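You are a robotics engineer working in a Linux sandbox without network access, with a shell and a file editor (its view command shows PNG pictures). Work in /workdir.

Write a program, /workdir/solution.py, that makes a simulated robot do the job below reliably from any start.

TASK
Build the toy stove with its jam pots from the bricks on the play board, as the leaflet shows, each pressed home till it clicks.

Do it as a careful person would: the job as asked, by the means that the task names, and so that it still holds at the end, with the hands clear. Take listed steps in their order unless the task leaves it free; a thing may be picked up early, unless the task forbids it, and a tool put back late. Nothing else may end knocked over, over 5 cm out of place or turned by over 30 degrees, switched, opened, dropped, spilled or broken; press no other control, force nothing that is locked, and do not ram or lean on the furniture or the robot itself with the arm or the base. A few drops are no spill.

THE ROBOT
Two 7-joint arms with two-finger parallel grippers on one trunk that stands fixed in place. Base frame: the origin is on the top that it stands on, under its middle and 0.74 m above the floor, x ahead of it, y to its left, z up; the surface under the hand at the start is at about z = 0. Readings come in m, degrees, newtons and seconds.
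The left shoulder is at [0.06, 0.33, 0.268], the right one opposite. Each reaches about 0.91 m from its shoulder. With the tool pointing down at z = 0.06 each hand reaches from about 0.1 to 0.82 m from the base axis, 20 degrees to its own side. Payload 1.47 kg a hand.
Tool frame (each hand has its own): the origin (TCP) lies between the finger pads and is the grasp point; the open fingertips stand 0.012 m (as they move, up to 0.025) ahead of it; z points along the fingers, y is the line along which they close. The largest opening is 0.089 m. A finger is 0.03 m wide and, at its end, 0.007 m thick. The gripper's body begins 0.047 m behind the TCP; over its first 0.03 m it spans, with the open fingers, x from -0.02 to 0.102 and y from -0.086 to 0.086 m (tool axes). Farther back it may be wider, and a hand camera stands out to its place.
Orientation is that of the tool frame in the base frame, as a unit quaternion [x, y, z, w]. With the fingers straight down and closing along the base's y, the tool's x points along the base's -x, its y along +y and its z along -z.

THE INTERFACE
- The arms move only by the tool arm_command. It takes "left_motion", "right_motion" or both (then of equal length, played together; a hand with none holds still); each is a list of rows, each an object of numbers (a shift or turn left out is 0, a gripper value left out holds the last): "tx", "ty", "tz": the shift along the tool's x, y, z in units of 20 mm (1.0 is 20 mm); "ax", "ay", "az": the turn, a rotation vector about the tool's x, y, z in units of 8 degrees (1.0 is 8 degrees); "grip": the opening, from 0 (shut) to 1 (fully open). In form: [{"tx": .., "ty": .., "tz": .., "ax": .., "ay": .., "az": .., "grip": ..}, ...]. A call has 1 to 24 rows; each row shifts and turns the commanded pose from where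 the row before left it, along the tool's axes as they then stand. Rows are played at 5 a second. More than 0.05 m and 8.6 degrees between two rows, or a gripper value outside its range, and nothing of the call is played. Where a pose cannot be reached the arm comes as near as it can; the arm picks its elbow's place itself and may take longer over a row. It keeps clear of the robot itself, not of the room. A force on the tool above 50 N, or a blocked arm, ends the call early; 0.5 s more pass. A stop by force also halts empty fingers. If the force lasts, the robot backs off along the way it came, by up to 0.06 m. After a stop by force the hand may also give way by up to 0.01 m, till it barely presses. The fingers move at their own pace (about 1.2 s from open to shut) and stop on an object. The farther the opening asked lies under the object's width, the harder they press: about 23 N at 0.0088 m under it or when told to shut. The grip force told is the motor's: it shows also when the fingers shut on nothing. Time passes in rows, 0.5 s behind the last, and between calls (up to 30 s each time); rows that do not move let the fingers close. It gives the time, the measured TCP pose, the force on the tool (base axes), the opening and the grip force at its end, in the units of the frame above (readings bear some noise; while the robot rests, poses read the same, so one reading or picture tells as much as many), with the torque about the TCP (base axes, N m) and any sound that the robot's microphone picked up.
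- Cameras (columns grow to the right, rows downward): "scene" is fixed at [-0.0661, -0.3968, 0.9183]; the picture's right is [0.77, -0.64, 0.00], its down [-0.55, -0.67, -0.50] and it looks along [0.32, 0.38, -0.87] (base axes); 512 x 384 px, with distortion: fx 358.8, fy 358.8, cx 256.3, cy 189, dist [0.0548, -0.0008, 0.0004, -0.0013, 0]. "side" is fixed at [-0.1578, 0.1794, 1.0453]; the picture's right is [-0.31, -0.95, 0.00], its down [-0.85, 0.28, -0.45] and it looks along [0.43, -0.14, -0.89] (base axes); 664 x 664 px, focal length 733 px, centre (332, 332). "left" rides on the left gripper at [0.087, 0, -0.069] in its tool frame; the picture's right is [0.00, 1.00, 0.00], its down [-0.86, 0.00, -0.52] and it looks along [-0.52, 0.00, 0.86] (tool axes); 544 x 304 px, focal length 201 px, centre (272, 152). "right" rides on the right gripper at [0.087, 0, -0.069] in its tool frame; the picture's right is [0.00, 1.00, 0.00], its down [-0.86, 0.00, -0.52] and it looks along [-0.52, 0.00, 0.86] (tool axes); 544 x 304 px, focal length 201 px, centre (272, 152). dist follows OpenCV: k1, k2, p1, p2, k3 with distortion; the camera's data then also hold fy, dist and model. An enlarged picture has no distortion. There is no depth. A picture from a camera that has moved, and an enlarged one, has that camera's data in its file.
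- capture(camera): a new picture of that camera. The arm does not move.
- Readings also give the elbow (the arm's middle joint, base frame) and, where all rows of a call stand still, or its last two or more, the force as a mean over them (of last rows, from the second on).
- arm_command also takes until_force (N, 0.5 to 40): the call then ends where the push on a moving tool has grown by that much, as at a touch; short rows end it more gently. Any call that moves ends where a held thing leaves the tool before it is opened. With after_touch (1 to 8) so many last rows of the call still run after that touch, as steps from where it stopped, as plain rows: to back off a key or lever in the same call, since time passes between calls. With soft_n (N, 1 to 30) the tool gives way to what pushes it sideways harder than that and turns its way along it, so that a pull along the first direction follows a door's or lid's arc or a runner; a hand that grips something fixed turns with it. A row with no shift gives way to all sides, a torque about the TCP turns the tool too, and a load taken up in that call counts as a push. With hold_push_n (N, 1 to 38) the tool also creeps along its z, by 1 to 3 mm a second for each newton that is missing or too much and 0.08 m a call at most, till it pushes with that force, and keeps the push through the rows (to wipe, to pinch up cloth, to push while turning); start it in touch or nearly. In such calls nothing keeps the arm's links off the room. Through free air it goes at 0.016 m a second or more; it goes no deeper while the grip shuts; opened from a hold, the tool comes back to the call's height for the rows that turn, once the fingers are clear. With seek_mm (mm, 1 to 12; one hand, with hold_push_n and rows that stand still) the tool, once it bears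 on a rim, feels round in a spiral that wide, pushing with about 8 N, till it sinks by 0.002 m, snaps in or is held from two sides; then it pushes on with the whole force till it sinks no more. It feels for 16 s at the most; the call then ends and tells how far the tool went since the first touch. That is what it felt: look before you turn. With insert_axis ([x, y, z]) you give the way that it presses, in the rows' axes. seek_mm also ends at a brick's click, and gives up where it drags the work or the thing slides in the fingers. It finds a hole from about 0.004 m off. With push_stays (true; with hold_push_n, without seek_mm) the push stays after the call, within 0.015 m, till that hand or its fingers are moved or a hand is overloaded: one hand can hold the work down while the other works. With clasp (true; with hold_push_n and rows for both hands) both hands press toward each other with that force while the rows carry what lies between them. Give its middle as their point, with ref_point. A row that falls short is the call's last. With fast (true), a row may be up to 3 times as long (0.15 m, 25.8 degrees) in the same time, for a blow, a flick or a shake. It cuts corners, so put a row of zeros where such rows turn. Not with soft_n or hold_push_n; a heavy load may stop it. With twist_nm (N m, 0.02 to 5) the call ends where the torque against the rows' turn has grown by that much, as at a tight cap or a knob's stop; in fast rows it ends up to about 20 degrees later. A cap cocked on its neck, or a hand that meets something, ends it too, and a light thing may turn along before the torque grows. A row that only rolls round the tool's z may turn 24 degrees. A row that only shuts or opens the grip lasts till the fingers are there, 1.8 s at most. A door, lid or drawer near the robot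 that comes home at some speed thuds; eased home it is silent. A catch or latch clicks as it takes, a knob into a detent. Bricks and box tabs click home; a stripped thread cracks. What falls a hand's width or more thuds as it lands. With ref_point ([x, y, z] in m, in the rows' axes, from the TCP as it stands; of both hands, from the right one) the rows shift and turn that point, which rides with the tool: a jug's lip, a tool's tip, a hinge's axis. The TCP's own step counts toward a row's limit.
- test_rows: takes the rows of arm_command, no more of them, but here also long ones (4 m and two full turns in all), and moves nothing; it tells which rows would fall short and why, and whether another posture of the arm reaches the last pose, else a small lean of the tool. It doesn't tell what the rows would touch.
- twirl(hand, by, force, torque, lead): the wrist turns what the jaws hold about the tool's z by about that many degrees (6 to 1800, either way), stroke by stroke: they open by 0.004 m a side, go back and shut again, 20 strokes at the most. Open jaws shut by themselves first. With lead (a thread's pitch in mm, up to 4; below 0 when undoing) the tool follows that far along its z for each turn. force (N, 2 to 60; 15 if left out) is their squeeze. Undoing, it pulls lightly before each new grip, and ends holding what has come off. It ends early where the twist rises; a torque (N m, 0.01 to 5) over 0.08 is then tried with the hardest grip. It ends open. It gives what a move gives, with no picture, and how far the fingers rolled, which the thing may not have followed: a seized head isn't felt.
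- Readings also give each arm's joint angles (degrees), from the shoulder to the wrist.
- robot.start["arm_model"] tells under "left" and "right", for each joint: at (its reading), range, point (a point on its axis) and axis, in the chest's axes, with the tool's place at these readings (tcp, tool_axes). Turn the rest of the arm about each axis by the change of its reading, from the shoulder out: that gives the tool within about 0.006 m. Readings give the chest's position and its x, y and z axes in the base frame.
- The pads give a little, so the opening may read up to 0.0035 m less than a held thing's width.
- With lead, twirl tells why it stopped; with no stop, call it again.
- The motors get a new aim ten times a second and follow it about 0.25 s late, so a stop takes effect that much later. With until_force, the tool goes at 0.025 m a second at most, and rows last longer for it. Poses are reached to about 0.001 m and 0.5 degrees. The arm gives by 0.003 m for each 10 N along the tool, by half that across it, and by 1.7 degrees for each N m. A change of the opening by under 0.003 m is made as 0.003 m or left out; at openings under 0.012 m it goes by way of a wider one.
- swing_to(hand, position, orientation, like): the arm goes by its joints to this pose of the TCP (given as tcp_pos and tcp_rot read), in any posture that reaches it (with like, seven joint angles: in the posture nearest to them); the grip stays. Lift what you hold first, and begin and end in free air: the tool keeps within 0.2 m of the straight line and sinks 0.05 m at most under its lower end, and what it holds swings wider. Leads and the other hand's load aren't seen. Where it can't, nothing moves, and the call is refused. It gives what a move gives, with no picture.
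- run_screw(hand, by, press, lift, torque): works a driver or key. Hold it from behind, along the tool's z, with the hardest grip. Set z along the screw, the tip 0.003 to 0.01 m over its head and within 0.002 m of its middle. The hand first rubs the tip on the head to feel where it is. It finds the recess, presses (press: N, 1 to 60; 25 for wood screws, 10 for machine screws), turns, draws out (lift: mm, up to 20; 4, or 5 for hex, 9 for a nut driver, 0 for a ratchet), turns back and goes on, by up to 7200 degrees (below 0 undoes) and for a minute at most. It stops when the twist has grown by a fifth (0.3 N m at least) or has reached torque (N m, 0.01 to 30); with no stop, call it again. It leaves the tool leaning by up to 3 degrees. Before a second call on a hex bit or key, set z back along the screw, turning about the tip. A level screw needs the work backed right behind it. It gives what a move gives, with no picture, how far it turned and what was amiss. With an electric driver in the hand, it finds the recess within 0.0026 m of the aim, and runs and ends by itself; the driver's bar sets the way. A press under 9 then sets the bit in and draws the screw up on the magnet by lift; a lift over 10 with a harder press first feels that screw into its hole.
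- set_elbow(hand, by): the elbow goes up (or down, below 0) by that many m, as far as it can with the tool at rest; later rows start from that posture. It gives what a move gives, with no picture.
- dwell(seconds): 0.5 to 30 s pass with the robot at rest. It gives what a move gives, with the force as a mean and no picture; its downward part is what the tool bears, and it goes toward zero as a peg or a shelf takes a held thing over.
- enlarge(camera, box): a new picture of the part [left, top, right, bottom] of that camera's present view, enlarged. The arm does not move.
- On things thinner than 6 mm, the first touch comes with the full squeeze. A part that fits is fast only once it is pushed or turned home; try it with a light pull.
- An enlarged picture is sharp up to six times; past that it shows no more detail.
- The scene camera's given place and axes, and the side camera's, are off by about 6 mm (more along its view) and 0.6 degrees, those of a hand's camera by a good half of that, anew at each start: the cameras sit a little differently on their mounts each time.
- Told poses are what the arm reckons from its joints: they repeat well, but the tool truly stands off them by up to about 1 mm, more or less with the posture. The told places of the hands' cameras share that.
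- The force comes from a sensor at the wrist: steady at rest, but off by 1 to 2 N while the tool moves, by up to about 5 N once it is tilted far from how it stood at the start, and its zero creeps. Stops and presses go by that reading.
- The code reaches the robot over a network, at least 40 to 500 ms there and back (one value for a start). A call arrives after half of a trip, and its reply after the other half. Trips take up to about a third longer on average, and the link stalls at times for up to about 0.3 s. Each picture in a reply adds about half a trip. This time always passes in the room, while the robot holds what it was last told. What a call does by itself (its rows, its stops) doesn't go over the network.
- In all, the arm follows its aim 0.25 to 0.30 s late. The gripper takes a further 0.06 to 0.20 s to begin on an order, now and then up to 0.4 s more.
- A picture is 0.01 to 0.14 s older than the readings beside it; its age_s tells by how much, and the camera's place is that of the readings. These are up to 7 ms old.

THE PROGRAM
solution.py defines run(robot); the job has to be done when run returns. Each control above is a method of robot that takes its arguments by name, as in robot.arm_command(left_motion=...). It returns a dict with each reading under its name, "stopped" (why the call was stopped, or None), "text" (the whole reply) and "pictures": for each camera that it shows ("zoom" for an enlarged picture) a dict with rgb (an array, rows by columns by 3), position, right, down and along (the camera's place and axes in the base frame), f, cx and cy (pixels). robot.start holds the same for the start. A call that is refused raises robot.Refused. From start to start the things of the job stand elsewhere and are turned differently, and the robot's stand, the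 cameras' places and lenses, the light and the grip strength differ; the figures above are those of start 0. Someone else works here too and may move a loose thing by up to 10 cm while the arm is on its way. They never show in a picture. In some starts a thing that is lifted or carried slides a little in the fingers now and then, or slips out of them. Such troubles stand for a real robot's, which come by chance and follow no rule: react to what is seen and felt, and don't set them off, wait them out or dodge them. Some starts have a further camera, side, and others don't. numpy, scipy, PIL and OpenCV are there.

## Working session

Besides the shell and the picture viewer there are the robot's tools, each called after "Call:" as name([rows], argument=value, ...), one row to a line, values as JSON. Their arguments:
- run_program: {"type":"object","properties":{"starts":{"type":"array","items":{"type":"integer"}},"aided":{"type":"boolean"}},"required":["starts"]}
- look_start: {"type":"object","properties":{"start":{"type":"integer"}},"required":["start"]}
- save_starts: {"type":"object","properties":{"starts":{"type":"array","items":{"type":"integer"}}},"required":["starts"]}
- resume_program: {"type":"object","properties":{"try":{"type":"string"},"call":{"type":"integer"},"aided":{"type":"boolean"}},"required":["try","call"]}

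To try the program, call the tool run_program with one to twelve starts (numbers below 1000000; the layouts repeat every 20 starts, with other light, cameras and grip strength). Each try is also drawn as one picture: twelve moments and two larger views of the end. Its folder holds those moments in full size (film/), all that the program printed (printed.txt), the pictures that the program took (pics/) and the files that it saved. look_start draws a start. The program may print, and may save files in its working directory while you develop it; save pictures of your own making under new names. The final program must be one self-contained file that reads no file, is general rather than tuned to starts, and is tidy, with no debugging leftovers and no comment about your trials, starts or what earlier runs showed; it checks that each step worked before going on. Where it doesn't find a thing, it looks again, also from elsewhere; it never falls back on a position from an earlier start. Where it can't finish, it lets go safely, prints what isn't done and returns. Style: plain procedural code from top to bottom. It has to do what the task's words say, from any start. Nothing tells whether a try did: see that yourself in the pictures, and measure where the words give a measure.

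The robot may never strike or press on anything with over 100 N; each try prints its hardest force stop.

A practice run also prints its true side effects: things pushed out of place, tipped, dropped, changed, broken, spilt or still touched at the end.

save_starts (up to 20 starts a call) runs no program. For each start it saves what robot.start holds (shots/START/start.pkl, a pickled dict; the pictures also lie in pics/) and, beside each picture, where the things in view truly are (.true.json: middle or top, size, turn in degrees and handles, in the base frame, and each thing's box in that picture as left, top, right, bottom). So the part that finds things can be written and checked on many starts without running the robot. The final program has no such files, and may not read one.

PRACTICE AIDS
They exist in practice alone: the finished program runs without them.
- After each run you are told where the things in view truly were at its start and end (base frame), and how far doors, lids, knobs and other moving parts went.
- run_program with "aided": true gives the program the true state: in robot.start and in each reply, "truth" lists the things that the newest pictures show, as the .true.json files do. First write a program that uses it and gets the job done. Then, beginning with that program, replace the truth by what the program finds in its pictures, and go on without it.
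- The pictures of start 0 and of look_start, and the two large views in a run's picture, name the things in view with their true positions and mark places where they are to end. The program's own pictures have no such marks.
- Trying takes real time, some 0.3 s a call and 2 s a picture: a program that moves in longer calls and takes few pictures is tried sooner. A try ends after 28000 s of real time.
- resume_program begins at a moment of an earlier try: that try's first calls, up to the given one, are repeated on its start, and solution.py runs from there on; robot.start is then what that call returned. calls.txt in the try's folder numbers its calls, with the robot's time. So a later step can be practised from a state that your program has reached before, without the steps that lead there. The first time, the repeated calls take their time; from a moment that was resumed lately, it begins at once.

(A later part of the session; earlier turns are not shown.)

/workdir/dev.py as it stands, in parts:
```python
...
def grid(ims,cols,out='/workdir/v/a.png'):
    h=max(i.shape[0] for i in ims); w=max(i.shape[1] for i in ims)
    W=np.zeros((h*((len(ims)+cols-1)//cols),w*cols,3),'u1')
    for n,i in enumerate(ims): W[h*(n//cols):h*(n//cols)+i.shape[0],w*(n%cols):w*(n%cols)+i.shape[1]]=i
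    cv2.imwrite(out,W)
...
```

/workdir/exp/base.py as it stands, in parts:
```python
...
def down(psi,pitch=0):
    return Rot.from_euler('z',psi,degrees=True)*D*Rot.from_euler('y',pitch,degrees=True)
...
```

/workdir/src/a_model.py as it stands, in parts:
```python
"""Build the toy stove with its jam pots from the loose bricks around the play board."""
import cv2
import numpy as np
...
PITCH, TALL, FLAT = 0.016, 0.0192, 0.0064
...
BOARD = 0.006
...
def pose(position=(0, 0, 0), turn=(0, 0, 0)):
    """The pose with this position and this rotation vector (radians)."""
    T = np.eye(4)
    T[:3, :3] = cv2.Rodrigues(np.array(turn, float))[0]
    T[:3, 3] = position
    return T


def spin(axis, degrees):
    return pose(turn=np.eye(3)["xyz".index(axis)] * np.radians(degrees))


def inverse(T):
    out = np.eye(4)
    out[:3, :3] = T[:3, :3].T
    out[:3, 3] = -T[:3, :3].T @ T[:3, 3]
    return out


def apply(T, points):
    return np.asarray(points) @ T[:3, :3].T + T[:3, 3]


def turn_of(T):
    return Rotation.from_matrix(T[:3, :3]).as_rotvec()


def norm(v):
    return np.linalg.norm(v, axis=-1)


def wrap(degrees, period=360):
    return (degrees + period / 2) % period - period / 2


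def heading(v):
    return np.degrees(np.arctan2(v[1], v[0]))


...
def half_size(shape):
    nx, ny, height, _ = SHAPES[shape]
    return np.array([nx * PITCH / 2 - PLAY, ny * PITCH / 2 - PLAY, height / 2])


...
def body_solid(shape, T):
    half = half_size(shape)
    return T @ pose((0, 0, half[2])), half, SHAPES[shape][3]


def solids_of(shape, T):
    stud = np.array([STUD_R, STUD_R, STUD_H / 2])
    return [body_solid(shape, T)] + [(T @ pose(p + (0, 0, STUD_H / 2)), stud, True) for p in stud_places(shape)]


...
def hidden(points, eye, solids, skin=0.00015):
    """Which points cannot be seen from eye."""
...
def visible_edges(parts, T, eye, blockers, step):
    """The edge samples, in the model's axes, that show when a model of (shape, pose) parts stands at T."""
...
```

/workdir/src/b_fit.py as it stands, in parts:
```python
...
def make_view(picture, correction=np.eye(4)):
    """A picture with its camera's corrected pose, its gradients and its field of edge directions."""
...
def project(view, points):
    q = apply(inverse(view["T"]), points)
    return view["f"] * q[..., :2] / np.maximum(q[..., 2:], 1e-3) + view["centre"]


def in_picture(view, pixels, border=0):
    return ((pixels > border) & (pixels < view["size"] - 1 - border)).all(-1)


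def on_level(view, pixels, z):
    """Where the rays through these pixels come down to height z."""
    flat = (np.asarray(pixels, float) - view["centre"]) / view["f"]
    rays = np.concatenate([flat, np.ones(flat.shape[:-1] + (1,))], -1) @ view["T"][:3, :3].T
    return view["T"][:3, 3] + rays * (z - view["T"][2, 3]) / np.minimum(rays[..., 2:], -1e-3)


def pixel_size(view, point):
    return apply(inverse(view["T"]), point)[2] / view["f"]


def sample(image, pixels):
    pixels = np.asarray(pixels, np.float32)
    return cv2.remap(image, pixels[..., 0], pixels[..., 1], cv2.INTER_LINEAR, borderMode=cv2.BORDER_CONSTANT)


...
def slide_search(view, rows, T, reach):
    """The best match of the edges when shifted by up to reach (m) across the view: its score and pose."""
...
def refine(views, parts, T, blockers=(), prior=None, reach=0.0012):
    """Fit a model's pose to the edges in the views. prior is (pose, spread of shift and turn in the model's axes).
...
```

View /workdir/v/a.png

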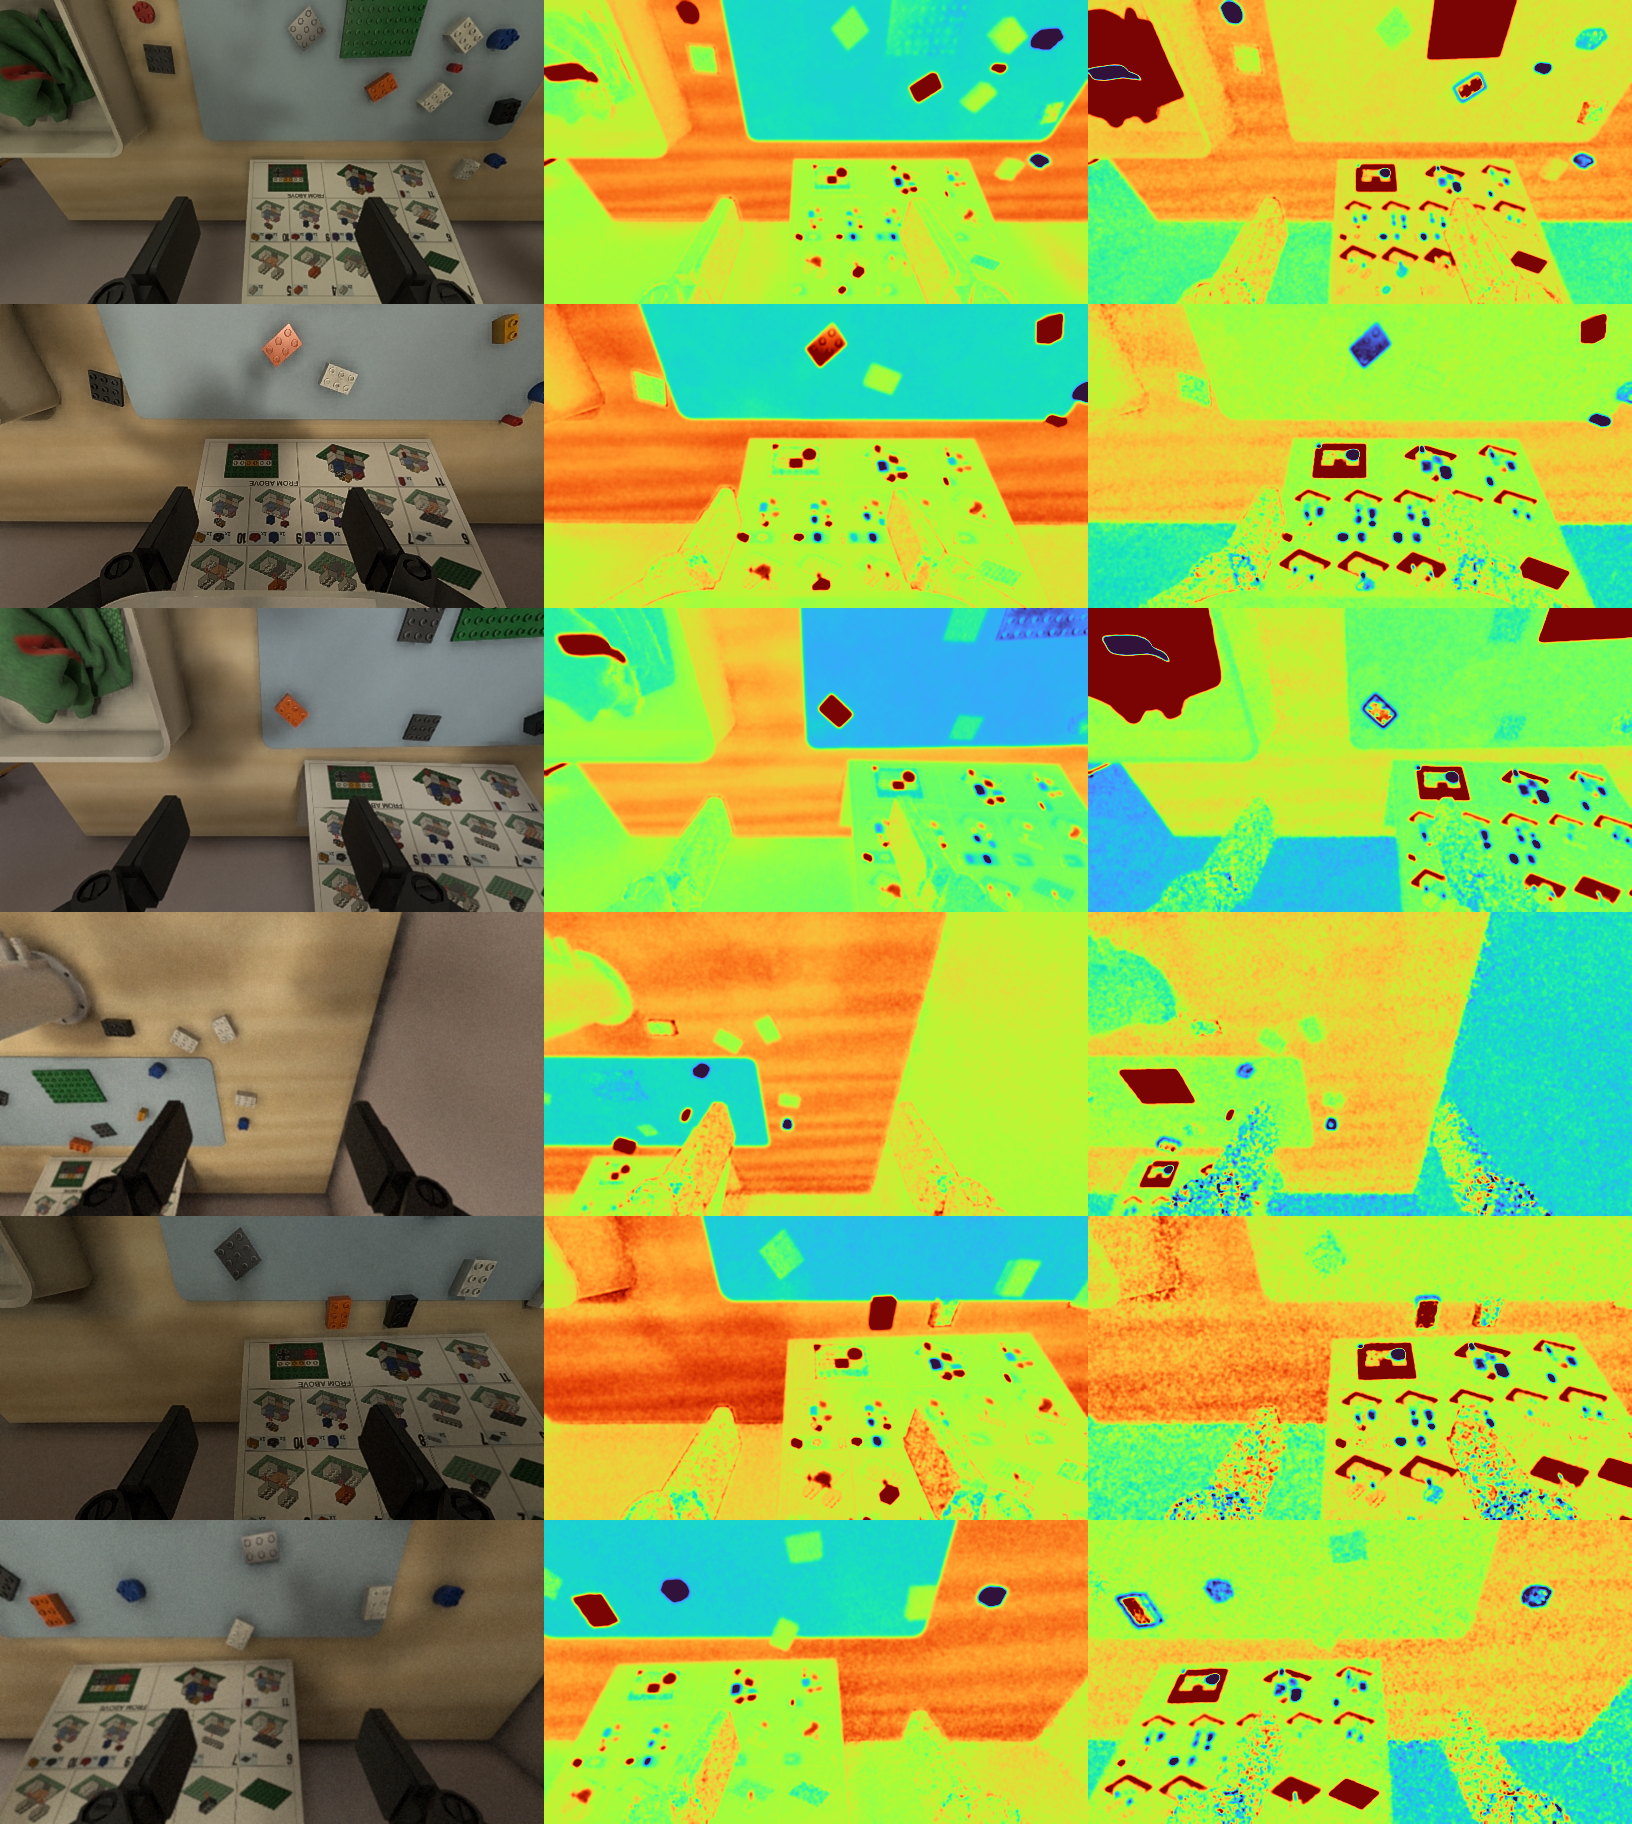

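```bash
cd /workdir && cat > src/c_room.py <<'E'


# ---------------------------------------------------------------- the gripper and the room round it

HANDS = {"left": 1, "right": -1}
OPENING = 0.0889
FINGER = ((0.0, 0.018, 0.007), (0.018, 0.039, 0.0115), (0.039, 0.053, 0.017), (0.053, 0.08, 0.041))
FINGER_HALF = 0.015
HOUSING = (((-0.021, 0, -0.08), (0.021, 0.05, -0.047)), ((-0.045, 0, -0.295), (0.045, 0.045, -0.077)),
           ((-0.06, 0, -0.13), (-0.035, 0.025, -0.078)), ((0.04, 0, -0.13), (0.105, 0.02, -0.058)))
CELL = 0.004
CORNER = np.array([-0.05, -0.9])
CELLS = CORNER + CELL * np.dstack(np.mgrid[:225, :470])


def tip_reach(width):
    """How far the fingertips stand ahead of the TCP at this opening."""
    return np.sqrt(0.055 ** 2 - (width / 2 - 0.009) ** 2) - 0.03


def gripper_boxes(closed, opened):
    """Low and high corners, in the tool's axes, of what the gripper's +y half sweeps between two openings."""
    tip = tip_reach(closed)
    fingers = [((-FINGER_HALF, closed / 2, tip - end), (FINGER_HALF, opened / 2 + thick, tip - begin))
               for begin, end, thick in FINGER]
    return np.array(fingers + list(HOUSING))


def finger_solids(tool, width):
    boxes = gripper_boxes(width, width)[:len(FINGER)]
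    return [(tool @ pose((low + high) / 2 * (1, side, 1)), (high - low) / 2 + 0.0006, False)
            for low, high in boxes for side in (1, -1)]


@lru_cache
def surface_points(shape):
    """Points all over a brick, 2 to 3 mm apart."""
    points = []
    for T, half, is_round in solids_of(shape, np.eye(4)):
        lattice = np.stack(np.meshgrid(*[np.linspace(-1, 1, int(2 * h / 0.0028) + 2) for h in half]), -1).reshape(-1, 3)
        lattice = lattice[np.abs(lattice).max(1) == 1]
        if is_round:
            lattice[:, :2] /= np.maximum(norm(lattice[:, :2]), 1)[:, None]
        points.append(apply(T, lattice * half))
    return np.vstack(points)


def built_parts(job):
    return [(shape, job["plate"] @ seat) for shape, seat in job["model"]]


def obstacle_points(job, near, skip=None):
    """Points on the model and on the loose bricks near a place."""
    parts = built_parts(job) + [(brick["shape"], brick["T"]) for brick in job["loose"] if brick is not skip]
    return np.vstack([np.zeros((0, 3))] + [apply(T, surface_points(shape)) for shape, T in parts
                                           if norm(T[:2, 3] - near[:2]) < 0.2])


def cell_value(grid, points):
    index = np.round((np.asarray(points)[..., :2] - CORNER) / CELL).astype(int)
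    return grid[np.clip(index[..., 0], 0, grid.shape[0] - 1), np.clip(index[..., 1], 0, grid.shape[1] - 1)]


def gap_to_points(tool, boxes, points):
    local = apply(inverse(tool), points)
    local[:, 1] = np.abs(local[:, 1])
    local = local[(local[:, 1] < 0.1) & (np.abs(local[:, 0]) < 0.12) & (local[:, 2] < 0.045)]
    outside = np.maximum(boxes[None, :, 0] - local[:, None], local[:, None] - boxes[None, :, 1])
    return norm(np.maximum(outside, 0)).min(initial=0.02)


def gap_to_tall_things(job, tool, boxes):
    shares = np.stack(np.meshgrid((0, 0.5, 1), (0, 0.5, 1), np.linspace(0, 1, 5)), -1).reshape(-1, 3)
    points = (boxes[:, None, 0] + shares * (boxes[:, None, 1] - boxes[:, None, 0])).reshape(-1, 3)
    return cell_value(job["room"], apply(tool, np.vstack([points, points * (1, -1, 1)]))).min()


def gap_to_floor(job, tool, closed, opened):
    corners = apply(tool, [(x, side * (width / 2 + out), tip_reach(width)) for x in (-FINGER_HALF, 0, FINGER_HALF)
                           for side in (1, -1) for width in (closed, opened) for out in (0, FINGER[0][2])])
    return (corners[:, 2] - cell_value(job["floor"], corners)).min()


def robot_solids(job, extra):
    """The arms' feet and the camera post."""
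    discs = [(job["shoulder"][hand], 0.06) for hand in HANDS] + [((0, 0), 0.05), ((0.045, 0), 0.025)]
    return [(pose((*centre, 0.14)), np.array([radius + extra, radius + extra, 0.15]), True) for centre, radius in discs]


def disc(radius):
    size = 2 * int(round(radius)) + 1
    return cv2.getStructuringElement(cv2.MORPH_ELLIPSE, (size, size))


def update_room(job):
    """Work out the floor's height and the distance to the nearest tall thing from all that was seen so far.
    Each cell is judged by the views that look down on it most steeply."""
    covered = np.uint8(job["slant of bare"] > job["slant of seen"] + 0.25)
    for shape, T in built_parts(job) + [(brick["shape"], brick["T"]) for brick in job["loose"]]:
        outline = np.int32(np.round((apply(T, surface_points(shape))[:, :2] - CORNER) / CELL))[:, ::-1]
        cv2.fillConvexPoly(covered, cv2.convexHull(np.ascontiguousarray(outline)), 0)
    core = cv2.morphologyEx(covered, cv2.MORPH_OPEN, disc(0.034 / CELL))
    tall = (cv2.dilate(core, disc(0.016 / CELL)) & cv2.morphologyEx(covered, cv2.MORPH_OPEN, disc(0.01 / CELL))) > 0
    for T, half, _ in robot_solids(job, 0):
        tall |= norm(CELLS - T[:2, 3]) < half[0]
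    job["room"] = ndimage.distance_transform_edt(~tall) * CELL
    labels, count = ndimage.label(cv2.morphologyEx(np.uint8(job["board"]), cv2.MORPH_OPEN, disc(2)))
    board = np.zeros(tall.shape, np.uint8)
    if count:
        largest = labels == 1 + np.bincount(labels.ravel())[1:].argmax()
        cv2.fillConvexPoly(board, cv2.convexHull(cv2.findNonZero(np.uint8(largest))), 1)
    job["floor"] = BOARD * cv2.dilate(board, disc(1))
E
cat > src/d_arm.py <<'E'


# ---------------------------------------------------------------- moving the arms

WRIST = 0.247
INNER = 0.245
LOOKOUT = 0.25
ROW_KEYS = ("tx", "ty", "tz", "ax", "ay", "az")


def tool_pose(job, hand):
    return pose(job["read"][hand + "_tcp_pos"], Rotation.from_quat(job["read"][hand + "_tcp_rot"]).as_rotvec())


def width_of(job, hand):
    return job["read"][hand + "_gripper_width"]


def downward(position, yaw, lean=(0, 0, 0)):
    """The tool pointing down, its camera looking along the heading yaw, then leant by a rotation vector."""
    return pose(position, lean) @ spin("z", yaw) @ spin("y", 180)


def yaw_and_lean(tool):
    axis = np.cross((0, 0, -1), tool[:3, 2])
    lean = axis * np.arccos(np.clip(-tool[2, 2], -1, 1)) / (norm(axis) + 1e-12)
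    return heading(-(pose(turn=-lean) @ tool)[:3, 0]), lean


def wrist_offset(job, hand, tool):
    return (tool[:3, 3] - WRIST * tool[:3, 2])[:2] - job["shoulder"][hand]


def wrist_roll(job, hand, tool):
    """About where the last joint stands for this pose: from 0 at one of its stops to 360 at the other."""
    return (yaw_and_lean(tool)[0] - heading(wrist_offset(job, hand, tool))) % 360


def strain(job, hand, tool, inner=0.195):
    """How awkward a pose is for the arm; infinite where it is out of reach."""
    radius, roll = norm(wrist_offset(job, hand, tool)), abs(wrist_roll(job, hand, tool) - 180)
    if not inner <= radius <= 0.76 or roll > 158:
        return np.inf
    return 40 * max(0.25 - radius, 0) + 3 * max(radius - 0.42, 0) + max(roll - 115, 0) / 25


def row_between(a, b):
    step = inverse(a) @ b
    return dict(zip(ROW_KEYS, [*map(float, step[:3, 3] / 0.02), *map(float, np.degrees(turn_of(step)) / 8)]))


def subdivide(poses, step, degrees=8.3):
    """The same way in steps no longer than these."""
    out = [poses[0]]
    for a, b in zip(poses, poses[1:]):
        shift, turn = b[:3, 3] - a[:3, 3], turn_of(inverse(a) @ b)
        count = int(max(norm(shift) / step, np.degrees(norm(turn)) / degrees)) + 1
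        out += [pose(shift * k / count) @ a @ pose(turn=turn * k / count) for k in range(1, count + 1)]
    return out


def command(job, hand, rows, **options):
    job["read"] = job["robot"].arm_command(**{hand + "_motion": rows}, **options)
    trace(job, hand, len(rows), options)  #D
    return job["read"]["stopped"] is None


def move(job, hand, poses, step=0.048, width=None, **options):
    """Take the tool through these poses and let it settle; false if something stopped it."""
    poses = subdivide([tool_pose(job, hand)] + poses, step)
    rows = [row_between(a, b) for a, b in zip(poses, poses[1:])] + [{}]
    if width is not None:
        rows[0]["grip"] = min(width / OPENING, 1.0)
    return all(command(job, hand, rows[k:k + 24], **options) for k in range(0, len(rows), 24))


def set_width(job, hand, width):
    command(job, hand, [{"grip": min(width / OPENING, 1.0)}])


def arrived(job, hand, goal):
    off = inverse(goal) @ tool_pose(job, hand)
    return norm(off[:3, 3]) < 0.008 and norm(turn_of(off)) < np.radians(4)


def reachable(job, hand, poses):
    poses = [tool_pose(job, hand)] + poses
    rows = [row_between(a, b) for a, b in zip(poses, poses[1:])]
    try:
        text = job["robot"].test_rows(**{hand + "_motion": rows})["text"]
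    except job["robot"].Refused:
        return False
    if "fall short" in text: log(job, "  test_rows:", re.sub(r"(, \d+)+", "..", text)[:200])  #D
    return "fall short" not in text


def pushed_out(job, hand, position):
    offset = position[:2] - job["shoulder"][hand]
    return np.array([*(job["shoulder"][hand] + offset * max(INNER / norm(offset), 1)), position[2]])


def crossing(job, hand, start, goal):
    """Poses from start to goal that keep off the shoulder and never roll the wrist past its stops."""
    joint = 180 + job["roll sense"][hand] * job["read"][hand + "_joint angles"][6]
    rolls = joint + wrap(wrist_roll(job, hand, start) - joint), wrist_roll(job, hand, goal)
    leans = yaw_and_lean(start)[1], yaw_and_lean(goal)[1]
    count = int(max(norm(goal[:3, 3] - start[:3, 3]) / 0.07, abs(rolls[1] - rolls[0]) / 32,
                    norm(leans[1] - leans[0]) / 0.3)) + 1
    poses = []
    for share in np.arange(1, count) / count:
        position = pushed_out(job, hand, start[:3, 3] + share * (goal[:3, 3] - start[:3, 3]))
        lean = leans[0] + share * (leans[1] - leans[0])
        bearing = heading(wrist_offset(job, hand, downward(position, 0, lean)))
        poses.append(downward(position, bearing + rolls[0] + share * (rolls[1] - rolls[0]), lean))
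    return poses + [goal]


def sweep(job, hand, goal, width=None):
    """Go to a pose in the open air above the board."""
    poses = crossing(job, hand, tool_pose(job, hand), goal)
    return reachable(job, hand, poses) and move(job, hand, poses, width=width) and arrived(job, hand, goal)


def raised(tool, height):
    """The pose drawn back along the tool, or straight up if it leans far, till it is that high."""
    way = -tool[:3, 2] if tool[2, 2] < -0.9 else np.array([0, 0, 1]) - 0.5 * tool[:3, 2]
    return pose(way / way[2] * max(height - tool[2, 3], 0)) @ tool


def in_the_open(job, hand, tool):
    """The nearest pose at which the hand can turn freely."""
    radius = norm(CELLS - job["shoulder"][hand])
    cells = CELLS[(job["room"] > 0.125) & (radius > INNER) & (radius < 0.7)]
    shift = cells[norm(cells - tool[:2, 3]).argmin()] - tool[:2, 3] if len(cells) else np.zeros(2)
    return pose((*shift, 0)) @ tool if norm(shift) > CELL else tool


def way_is_clear(job, poses, boxes, load):
    """Whether the gripper and its load (a shape with its pose in the hand, or None) touch nothing on this way."""
    poses = subdivide(poses, 0.015, 10)
    allowed = min(0.012, *(gap_to_tall_things(job, poses[k], boxes) - CELL for k in (0, -1)))
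    if any(gap_to_tall_things(job, tool, boxes) < allowed for tool in poses):
        return False
    model = np.vstack([apply(T, surface_points(shape)) for shape, T in built_parts(job)])[::5]
    if load:
        points = apply(load[1], surface_points(load[0]))
        reach = np.abs(points[:, 1]).max()
        boxes = np.vstack([boxes, [[(points[:, 0].min(), 0, points[:, 2].min()),
                                    (points[:, 0].max(), reach, points[:, 2].max())]]])
    allowed = min(0.012, *(gap_to_points(poses[k], boxes, model) - 0.001 for k in (0, -1)))
    return all(gap_to_points(tool, boxes, model) >= allowed for tool in poses)


def plan_way(job, hand, goal, width, load=None, beyond=()):
    """A clear way that the arm can go: up, out into the open, across, in and down. None if there is none.
    The poses beyond the goal must be within reach, too."""
    start, boxes = tool_pose(job, hand), gripper_boxes(min(width, width_of(job, hand)), max(width, width_of(job, hand)))
    tests = 0
    for height in (0.09, 0.125, 0.16, 0.21):
        up, over = raised(start, height), raised(goal, height)
        out, back = in_the_open(job, hand, up), in_the_open(job, hand, over)
        choices = [[up] + crossing(job, hand, up, over), [up, out] + crossing(job, hand, out, back) + [over]]
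        for way in choices:
            way = way + [goal]
            way = [b for a, b in zip([start] + way, way) if not np.allclose(a, b, atol=1e-5)] or [goal]
            if tests < 3 and way_is_clear(job, [start] + way, boxes, load):
                tests += 1
                if reachable(job, hand, way + list(beyond)):
                    return way
    return None


def travel(job, hand, goal, width=None, load=None):
    way = plan_way(job, hand, goal, width or width_of(job, hand), load)
    return way is not None and move(job, hand, way, width=width) and arrived(job, hand, goal)


def parking_pose(job, hand):
    position = pushed_out(job, hand, np.array([0.3, job["middle"] + HANDS[hand] * 0.34, LOOKOUT]))
    position = in_the_open(job, hand, pose(position))[:3, 3]
    return downward(position, heading(position[:2] - job["shoulder"][hand]) + 180)


def park(job, hand):
    goal = parking_pose(job, hand)
    if norm(goal[:3, 3] - tool_pose(job, hand)[:3, 3]) > 0.03:
        travel(job, hand, goal)


def make_way_for(job, hand):
    park(job, "left" if hand == "right" else "right")
E
cat > src/e_look.py <<'E'


# ---------------------------------------------------------------- looking

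ALONE = np.eye(4)


def look(job, hand, point=None, span=None):
    """A view from a hand's camera: all of it, or enlarged to a height of span (m) round a point."""
    if point is None:
        picture = job["robot"].capture(camera=hand)["pictures"][hand]
    else:
        lens = dict(job["lens"][hand], T=tool_pose(job, hand) @ job["mount"][hand] @ job["correction"][hand])
        half = lens["size"] / 2 * np.clip(span / max(pixel_size(lens, point), 1e-5) / lens["size"][1], 1 / 6, 1)
        middle = np.clip(project(lens, point), half, lens["size"] - half)
        box = [float(v) for v in (*(middle - half), *(middle + half))]
        picture = job["robot"].enlarge(camera=hand, box=box)["pictures"]["zoom"]
    view = make_view(picture, job["correction"][hand])
    logs = np.log(cv2.GaussianBlur(view["rgb"], (0, 0), 1.2) + 4)
    red, green, blue = logs.transpose(2, 0, 1)
    view["tone"] = np.dstack([red - blue, green - (red + blue) / 2, green])
    view["fingers"] = finger_solids(tool_pose(job, hand), width_of(job, hand))
    view["hand"] = hand
    keep(job, view)  #D
    return view


def pixel_grid(view):
    return np.dstack(np.meshgrid(*map(np.arange, view["size"])))


def silhouette(view, solids):
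    mask = np.zeros(view["size"][::-1], np.uint8)
    angles = np.arange(24) * np.pi / 12
    for T, half, is_round in solids:
        ring = np.column_stack([np.cos(angles), np.sin(angles)]) if is_round else [(1, 1), (1, -1), (-1, 1), (-1, -1)]
        points = apply(T, np.array([(x, y, z) for x, y in ring for z in (-1, 1)]) * half)
        if (apply(inverse(view["T"]), points)[:, 2] > 0.005).all():
            cv2.fillConvexPoly(mask, cv2.convexHull(np.int32(np.round(project(view, points)))), 1)
    return mask


def greens(view):
    return view["tone"][..., 1] > np.percentile(view["tone"][..., 1], 30) + 0.17


def learn_tones(job, view):
    """The board's tone, from round the base plate, and the table's, for this camera."""
    places = on_level(view, pixel_grid(view), BOARD)
    outside = (np.abs(apply(inverse(job["plate"]), places)[..., :2]) - half_size("base plate")[:2]).max(-1)
    board = np.median(view["tone"][(outside > 0.015) & (outside < 0.07) & (places[..., 0] > job["plate"][0, 3])], 0)
    warm = (view["tone"][..., 0] > board[0] + 0.5) & (view["tone"][..., 2] > board[2] - 0.7) & (outside < 0.35)
    job["tones"][view["hand"]] = board, np.median(view["tone"][warm], 0) if warm.any() else board + (0.7, 0.03, 0)


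def bare_ground(job, view):
    """The pixels that show the board, and those that show the board or the table."""
    board, table = job["tones"][view["hand"]]
    warmth, greenness, light = (view["tone"] - board).transpose(2, 0, 1)
    warmth = warmth / (table[0] - board[0])
    plain = (np.abs(greenness - np.clip(warmth, 0, 1) * (table[1] - board[1])) < 0.075) & (light > -1.15)
    on_board, on_table = plain & (np.abs(warmth) < 0.2), plain & (warmth > 0.72) & (warmth < 1.4)
    seam = cv2.dilate(np.uint8(on_board), disc(3)) & cv2.dilate(np.uint8(on_table), disc(3))
    return on_board, cv2.medianBlur(np.uint8(on_board | on_table | (plain & (seam > 0))), 3) > 0


def search(view, parts, guesses, reach, blockers=()):
    """The poses that the guesses slide to, with their weight of evidence, the best first."""
    found = []
    for T in guesses:
        rows = visible_edges(parts, T, view["T"][:3, 3], blockers, 0.0012)
        score, T = slide_search(view, rows, T, reach)
        found.append(((score - 0.2) * np.sqrt(len(rows)), T))
    return sorted(found, key=lambda entry: -entry[0])


def outline_error(job, view, T, blockers):
    """The share of the base plate's area by which its green disagrees with this pose."""
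    inside = silhouette(view, [body_solid("base plate", T)])
    covered = silhouette(view, [body_solid(shape, T @ seat) for shape, seat in job["model"][1:]] + list(blockers))
    near = silhouette(view, [(T, half_size("base plate") + (0.03, 0.03, 0), False)])
    rim = cv2.morphologyEx(inside, cv2.MORPH_GRADIENT, disc(0.004 / pixel_size(view, T[:3, 3])))
    counted = (near > 0) & (cv2.dilate(covered, disc(4)) == 0) & (rim == 0)
    return ((greens(view) != (inside > 0)) & counted).sum() / ((counted & (inside > 0)).sum() + 1)


def fit_plate(job, view, guess, reach, turns=(0,), blockers=()):
    """The pose of the base plate, with all that is built on it, near a guess; None if it isn't there."""
    blockers = view["fingers"] + list(blockers)
    T = search(view, job["model"], [guess @ spin("z", turn) for turn in turns], reach, blockers)[0][1]
    if outline_error(job, view, T, blockers) > 0.03:
        T = min((T @ pose((i * PITCH, j * PITCH, 0)) for i in (0, -1, 1, -2, 2) for j in (0, -1, 1, -2, 2)),
                key=lambda T: outline_error(job, view, T, blockers))
    if len(turns) > 1:
        T = search(view, job["model"], [T @ spin("z", turn) for turn in (-2, 0, 2)], 0.005, blockers)[0][1]
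    T, quality = refine([view], job["model"], T, blockers, (T, (0.01, 0.01, 0.004, 0.02, 0.02, 0.1)))
    error = outline_error(job, view, T, blockers)
    log(job, "  plate", fmt(T), "q %.2f outline %.3f" % (quality, error))  #D
    return T if quality > 0.4 and error < 0.08 else None


def spot_plate(job, hand):
    """Look for the base plate anywhere in this hand's view."""
    wide = look(job, hand)
    mask = np.uint8(greens(wide)) & (1 - silhouette(wide, wide["fingers"]))
    labels, count = ndimage.label(cv2.dilate(cv2.morphologyEx(mask, cv2.MORPH_OPEN, disc(1)), disc(3)))
    patches = []
    for label in range(1, count + 1):
        pixels = np.argwhere((labels == label) & (mask > 0))[:, ::-1]
        middle, sides, _ = cv2.minAreaRect(np.float32(on_level(wide, pixels, BOARD + FLAT)[:, :2]))
        patches.append((abs(max(sides) - 8 * PITCH) + abs(min(sides) - 6 * PITCH), middle))
    for misfit, middle in sorted(patches)[:3]:
        if misfit < 0.09 and norm(middle) < 0.7:
            guess = pose((*middle, BOARD)) @ spin("z", heading(job["plate"][:3, 0]))
            view = look(job, hand, guess[:3, 3] + (0, 0, 0.02), 0.2)
            T = fit_plate(job, view, guess, 0.035, range(-88, 92, 4))
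            if T is not None:
                job["plate"] = level_pose(T, BOARD)
                learn_tones(job, wide)
                return True
    return False


def level_pose(T, z):
    return pose((*T[:2, 3], z)) @ spin("z", heading(T[:3, 0]))


def calibrate(job, hand):
    """Find how the hand's camera really sits, from views of the base plate at several turns of the wrist."""
    sightings, plate = [], job["plate"]
    bearing = heading(plate[:2, 3] - job["shoulder"][hand])
    rolls = (290, 220, 140, 70) if wrist_roll(job, hand, tool_pose(job, hand)) > 180 else (70, 140, 220, 290)
    for roll, height in zip(rolls, (0.17, 0.12, 0.12, 0.17)):
        position = (downward((*plate[:2, 3], height), bearing + roll) @ pose((-0.02, 0, 0)))[:3, 3]
        if sweep(job, hand, downward(pushed_out(job, hand, position), bearing + roll)):
            view = look(job, hand, plate[:3, 3], 0.16)
            T = fit_plate(job, view, plate, 0.012)
            if T is not None:
                sightings.append((view["told"], inverse(view["T"]) @ T))
    corners = half_size("base plate") * [(1, 1, 2), (1, -1, 2), (-1, 1, 2), (-1, -1, 2)]

    def errors(x):
        truth = apply(pose((x[6], x[7], 0)) @ plate @ spin("z", x[8]), corners)
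        misses = [apply(told @ pose(x[:3], x[3:6]) @ seen, corners) - truth for told, seen in sightings]
        return np.concatenate([np.ravel(misses), 0.05 * x[:3], 0.03 * x[3:6]])

    if len(sightings) < 3:
        return False
    x = least_squares(errors, np.zeros(9), x_scale=[0.001] * 3 + [0.01] * 3 + [0.001, 0.001, 1]).x
    log(job, "calibration", hand, fmt(pose(x[:3], x[3:6])), "worst %.2f" % (1000 * np.abs(errors(x)[:-6]).max()))  #D
    if np.abs(errors(x)[:-6]).max() > 0.002:
        return False
    job["correction"][hand] = pose(x[:3], x[3:6])
    job["plate"] = pose((x[6], x[7], 0)) @ plate @ spin("z", x[8])
    return True


def map_view(job, view, on_board, bare):
    """Enter what a whole view shows of the table into the map."""
    eye = view["T"][:3, 3]
    points = np.dstack([CELLS, np.full(CELLS.shape[:2], BOARD / 2)])
    pixels, slant = project(view, points), norm(CELLS - eye[:2]) / eye[2]
    seen = in_picture(view, pixels, 1) & (slant < 2.2)
    seen &= sample(cv2.dilate(silhouette(view, view["fingers"]), disc(5)), pixels) == 0
    seen[seen] = ~hidden(points[seen], eye, robot_solids(job, 0.006))
    job["slant of seen"] = np.where(seen, np.minimum(job["slant of seen"], slant), job["slant of seen"])
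    free = seen & (sample(np.float32(bare), pixels) > 0.5)
    job["slant of bare"] = np.where(free, np.minimum(job["slant of bare"], slant), job["slant of bare"])
    job["board"] |= seen & (slant < 1.2) & (sample(np.float32(on_board), pixels) > 0.5)
    return seen, free
E
cat > src/z_dev.py <<'E'


import re, pickle, time, os  #D
np.set_printoptions(suppress=True, linewidth=200)  #D
def fmt(T): return '%s %s' % (np.round(T[:3, 3] * 1000, 1), np.round(Rotation.from_matrix(T[:3, :3]).as_euler('xyz', degrees=True), 1))  #D
def log(job, *a):  #D
    with open('log.txt', 'a') as f: print('%6.1f' % job['read']['t'], *a, file=f)  #D
def trace(job, h, n, options):  #D
    r = job['read']; std = ('t:', 'left_', 'right_', 'chest')  #D
    extra = [l[:160] for l in r['text'].split('\n') if not l.startswith(std) and 'joints allow' not in l]  #D
    y, lean = yaw_and_lean(tool_pose(job, h))  #D
    log(job, '    >', h[0], n, options or '', np.round(np.array(r[h + '_tcp_pos']) * 1000, 1), 'yaw %.1f lean %.1f' % (y, np.degrees(norm(lean))), 'F', r[h + '_contact_force'], 'w %.1f %.0f' % (r[h + '_gripper_width'] * 1000, r[h + '_grasp_force']), np.round(r[h + '_joint angles']).astype(int), *extra)  #D
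def keep(job, view):  #D
    job['pictures'] = job.get('pictures', 0) + 1  #D
    os.makedirs('views', exist_ok=True)  #D
    data = {k: view[k] for k in ('T', 'told', 'f', 'centre', 'fingers', 'hand')}; data['rgb'] = np.uint8(view['rgb'])  #D
    data['job'] = {k: job[k] for k in ('plate', 'model', 'loose', 'tones', 'shoulder', 'correction', 'read') if k in job}  #D
    pickle.dump(data, open('views/%03d.pkl' % job['pictures'], 'wb'))  #D
    log(job, '    picture', job['pictures'], view['hand'], 'zoom %.1f' % (view['f'] / 201))  #D
E
cat > src/y_run.py <<'E'


# ---------------------------------------------------------------- the job


def new_job(robot):
    start = robot.start
    job = {"robot": robot, "read": start, "model": [("base plate", np.eye(4))], "loose": [], "tones": {},
           "plate": spin("z", -90), "middle": 0.0, "board": np.zeros(CELLS.shape[:2], bool),
           "slant of seen": np.full(CELLS.shape[:2], np.inf), "slant of bare": np.full(CELLS.shape[:2], np.inf),
           "shoulder": {}, "roll sense": {}, "mount": {}, "lens": {}, "correction": {}}
    for hand in HANDS:
        arm, view = start["arm_model"][hand], make_view(start["pictures"][hand])
        job["shoulder"][hand] = np.add(arm["point"][0], start["chest position"])[:2]
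        job["roll sense"][hand] = -np.sign(np.dot(arm["axis"][6], arm["tool_axes"][2]))
        job["mount"][hand] = inverse(tool_pose(job, hand)) @ view["T"]
        job["lens"][hand] = {key: view[key] for key in ("f", "centre", "size")}
        job["correction"][hand] = np.eye(4)
    update_room(job)
    return job


def run(robot):
    job = new_job(robot)
    sweep(job, "right", parking_pose(job, "right"))
    sweep(job, "left", downward((0.29, 0.06, LOOKOUT), 0))
    print(spot_plate(job, "left"))
    job["middle"] = job["plate"][1, 3]
    sweep(job, "right", parking_pose(job, "right"))
    for hand, side in HANDS.items():
        if hand == "right":
            sweep(job, hand, downward((0.29, job["middle"], LOOKOUT), 270))
            print(spot_plate(job, hand))
        print(calibrate(job, hand))
        for y in (-0.06, 0.17, 0.4):
            y = job["middle"] + side * (y + 0.087)
            sweep(job, hand, downward((0.31, y, LOOKOUT), 180 - side * 90))
            view = look(job, hand)
            map_view(job, view, *bare_ground(job, view))
            for t in TRUE[str(START)]:
                c = np.array(t["centre"])
                if in_picture(view, project(view, c), 12) and 0 < side * (c[1] - view["T"][1, 3]) + 0.01 < 0.25:
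                    look(job, hand, c + np.random.uniform(-0.008, 0.008, 3) * (1, 1, 0), 0.13)
        update_room(job)
        sweep(job, hand, parking_pose(job, hand))
E
sed -i 's/^import cv2/from functools import lru_cache\n\nimport cv2/' src/a_model.py
python3 - <<'E'
import json,glob,pickle
T={};K={}
for s in range(20):
    th=json.load(open(f'/workdir/shots/{s}/pics/000_scene.true.json'))['things']
    T[str(s)]=[{k:t[k] for k in ('name','centre','yaw','tilt')} for t in th]
    print(s,len(th),[ (t['name'][:12],t['tilt']) for t in th if t['tilt']>1])
json.dump(T,open('/workdir/truth.json','w'))
E
```

```text
0 16 [('white two-by', 8)]
1 16 [('white two-by', 7), ('yellow one-b', 18)]
2 16 [('black two-by', 14), ('white two-by', 8), ('red round pl', 12)]
3 16 [('red round pl', 17)]
4 16 [('white two-by', 8), ('white two-by', 17), ('white two-by', 11), ('black round ', 12)]
5 16 [('blue round b', 13)]
6 16 []
7 16 [('orange two-b', 9)]
8 16 [('white two-by', 7), ('yellow one-b', 90)]
9 16 [('white one-by', 4)]
10 16 [('white two-by', 9)]
11 16 [('white two-by', 11), ('white two-by', 12), ('blue round b', 14)]
12 16 [('black two-by', 20), ('white one-by', 7)]
13 16 [('white two-by', 12), ('white one-by', 7)]
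14 16 [('black two-by', 9), ('orange two-b', 9)]
15 16 [('white two-by', 12)]
16 16 [('white two-by', 8), ('white one-by', 4)]
17 16 []
18 16 [('white one-by', 6)]
19 16 [('white two-by', 13), ('white two-by', 17), ('dark grey th', 10)]
```

```bash
cd /workdir && sed -i 's/for t in TRUE\[str(START)\]:/for t in robot.start["truth"]:/' src/y_run.py && cat > build.sh <<'E'
#!/bin/bash
# build.sh [final] : src/*.py -> solution.py (final: without the lines marked #D)
cd /workdir
if [ "$1" = final ]; then cat $(ls src/*.py | grep -v z_dev) | grep -v '#D$' > solution.py; else cat src/*.py > solution.py; fi
python3 -m py_compile solution.py && wc -l solution.py
E
chmod +x build.sh && ./build.sh
```

```text
837 solution.py
```

Call:
run_program(starts=[13,18], aided=true)

```text
start 13: the program crashed; ended at 79 s after 68 calls; force stops 0; side effects: none; picture: runs/008_start13/film.png
truly, at the start (base frame, m): green base plate middle [0.278, 0.259, 0.011], turned -88.0 degrees; black two-by-three brick middle [0.13, 0.429, 0.012], turned 87.0 degrees; white two-by-three brick middle [0.313, 0.67, 0.012], turned -101.0 degrees; white two-by-three brick middle [0.131, 0.639, 0.012], turned -157.0 degrees; orange two-by-three brick middle [0.481, 0.19, 0.018], turned 62.0 degrees; white two-by-three brick middle [0.155, 0.556, 0.012], turned -126.0 degrees; white two-by-three brick middle [0.521, 0.445, 0.015], turned -72.0 degrees; dark grey three-by-three building plate middle [0.427, 0.274, 0.011], turned -77.0 degrees; dark grey three-by-three building plate middle [0.305, 0.062, 0.011], turned 142.0 degrees; white one-by-six brick middle [0.185, 0.064, 0.016], turned 126.0 degrees; purple round brick middle [0.137, 0.161, 0.012], turned 110.0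 degrees; blue round brick middle [0.225, 0.482, 0.018], turned -117.0 degrees; red round plate middle [0.159, -0.053, 0.005], turned 144.0 degrees; blue round brick middle [0.398, 0.659, 0.012], turned -92.0 degrees; yellow one-by-two brick middle [0.36, 0.404, 0.018], turned -28.0 degrees; black round plate middle [0.234, -0.152, 0.005], turned -113.0 degrees
truly, at the end (base frame, m): green base plate middle [0.278, 0.259, 0.011], turned -88.0 degrees; black two-by-three brick middle [0.13, 0.429, 0.012], turned 87.0 degrees; white two-by-three brick middle [0.313, 0.67, 0.012], turned -101.0 degrees; white two-by-three brick middle [0.131, 0.639, 0.012], turned -157.0 degrees; orange two-by-three brick middle [0.481, 0.19, 0.018], turned 62.0 degrees; white two-by-three brick middle [0.155, 0.556, 0.012], turned -126.0 degrees; white two-by-three brick middle [0.521, 0.445, 0.015], turned -72.0 degrees; dark grey three-by-three building plate middle [0.427, 0.274, 0.011], turned -77.0 degrees; dark grey three-by-three building plate middle [0.305, 0.062, 0.011], turned 142.0 degrees; white one-by-six brick middle [0.185, 0.064, 0.016], turned 126.0 degrees; purple round brick middle [0.137, 0.161, 0.012], turned 110.0 degrees; blue round brick middle [0.225, 0.482, 0.018], turned -117.0 degrees; red round plate middle [0.159, -0.053, 0.005], turned 144.0 degrees; blue round brick middle [0.398, 0.659, 0.012], turned -92.0 degrees; yellow one-by-two brick middle [0.36, 0.404, 0.018], turned -28.0 degrees; black round plate middle [0.234, -0.152, 0.005], turned -113.0 degrees
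True
False
False
False
Traceback (most recent call last):
  File "solution.py", line 812, in run
    map_view(job, view, *bare_ground(job, view))
                         ~~~~~~~~~~~^^^^^^^^^^^
  File "solution.py", line 661, in bare_ground
    board, table = job["tones"][view["hand"]]
                   ~~~~~~~~~~~~^^^^^^^^^^^^^^
KeyError: 'right'

start 18: the program crashed; ended at 83 s after 65 calls; force stops 0; side effects: none; picture: runs/008_start18/film.png
truly, at the start (base frame, m): green base plate middle [0.278, -0.141, 0.011], turned -88.0 degrees; black two-by-three brick middle [0.106, 0.194, 0.012], turned -84.0 degrees; white two-by-three brick middle [0.224, 0.045, 0.018], turned -20.0 degrees; white two-by-three brick middle [0.615, 0.183, 0.012], turned 106.0 degrees; orange two-by-three brick middle [0.428, -0.372, 0.018], turned 177.0 degrees; white two-by-three brick middle [0.446, -0.221, 0.018], turned 77.0 degrees; white two-by-three brick middle [0.312, 0.173, 0.018], turned 72.0 degrees; dark grey three-by-three building plate middle [0.431, -0.452, 0.011], turned 111.0 degrees; dark grey three-by-three building plate middle [0.164, -0.527, 0.005], turned 29.0 degrees; white one-by-six brick middle [0.187, -0.353, 0.016], turned -11.0 degrees; purple round brick middle [0.154, -0.225, 0.012], turned -34.0 degrees; blue round brick middle [0.111, 0.001, 0.012], turned -99.0 degrees; red round plate middle [0.3, -0.323, 0.011], turned -97.0 degrees; blue round brick middle [0.467, -0.001, 0.018], turned 36.0 degrees; yellow one-by-two brick middle [0.148, -0.079, 0.012], turned 114.0 degrees; black round plate middle [0.243, -0.445, 0.011], turned 173.0 degrees
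truly, at the end (base frame, m): green base plate middle [0.278, -0.141, 0.011], turned -88.0 degrees; black two-by-three brick middle [0.106, 0.194, 0.012], turned -84.0 degrees; white two-by-three brick middle [0.224, 0.045, 0.018], turned -20.0 degrees; white two-by-three brick middle [0.615, 0.183, 0.012], turned 106.0 degrees; orange two-by-three brick middle [0.428, -0.372, 0.018], turned 177.0 degrees; white two-by-three brick middle [0.446, -0.221, 0.018], turned 77.0 degrees; white two-by-three brick middle [0.312, 0.173, 0.018], turned 72.0 degrees; dark grey three-by-three building plate middle [0.431, -0.452, 0.011], turned 111.0 degrees; dark grey three-by-three building plate middle [0.164, -0.527, 0.005], turned 29.0 degrees; white one-by-six brick middle [0.187, -0.353, 0.016], turned -11.0 degrees; purple round brick middle [0.154, -0.225, 0.012], turned -34.0 degrees; blue round brick middle [0.111, 0.001, 0.012], turned -99.0 degrees; red round plate middle [0.3, -0.323, 0.011], turned -97.0 degrees; blue round brick middle [0.467, -0.001, 0.018], turned 36.0 degrees; yellow one-by-two brick middle [0.148, -0.079, 0.012], turned 114.0 degrees; black round plate middle [0.243, -0.445, 0.011], turned 173.0 degrees
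True
False
False
False
Traceback (most recent call last):
  File "solution.py", line 812, in run
    map_view(job, view, *bare_ground(job, view))
                         ~~~~~~~~~~~^^^^^^^^^^^
  File "solution.py", line 661, in bare_ground
    board, table = job["tones"][view["hand"]]
                   ~~~~~~~~~~~~^^^^^^^^^^^^^^
KeyError: 'right'
```

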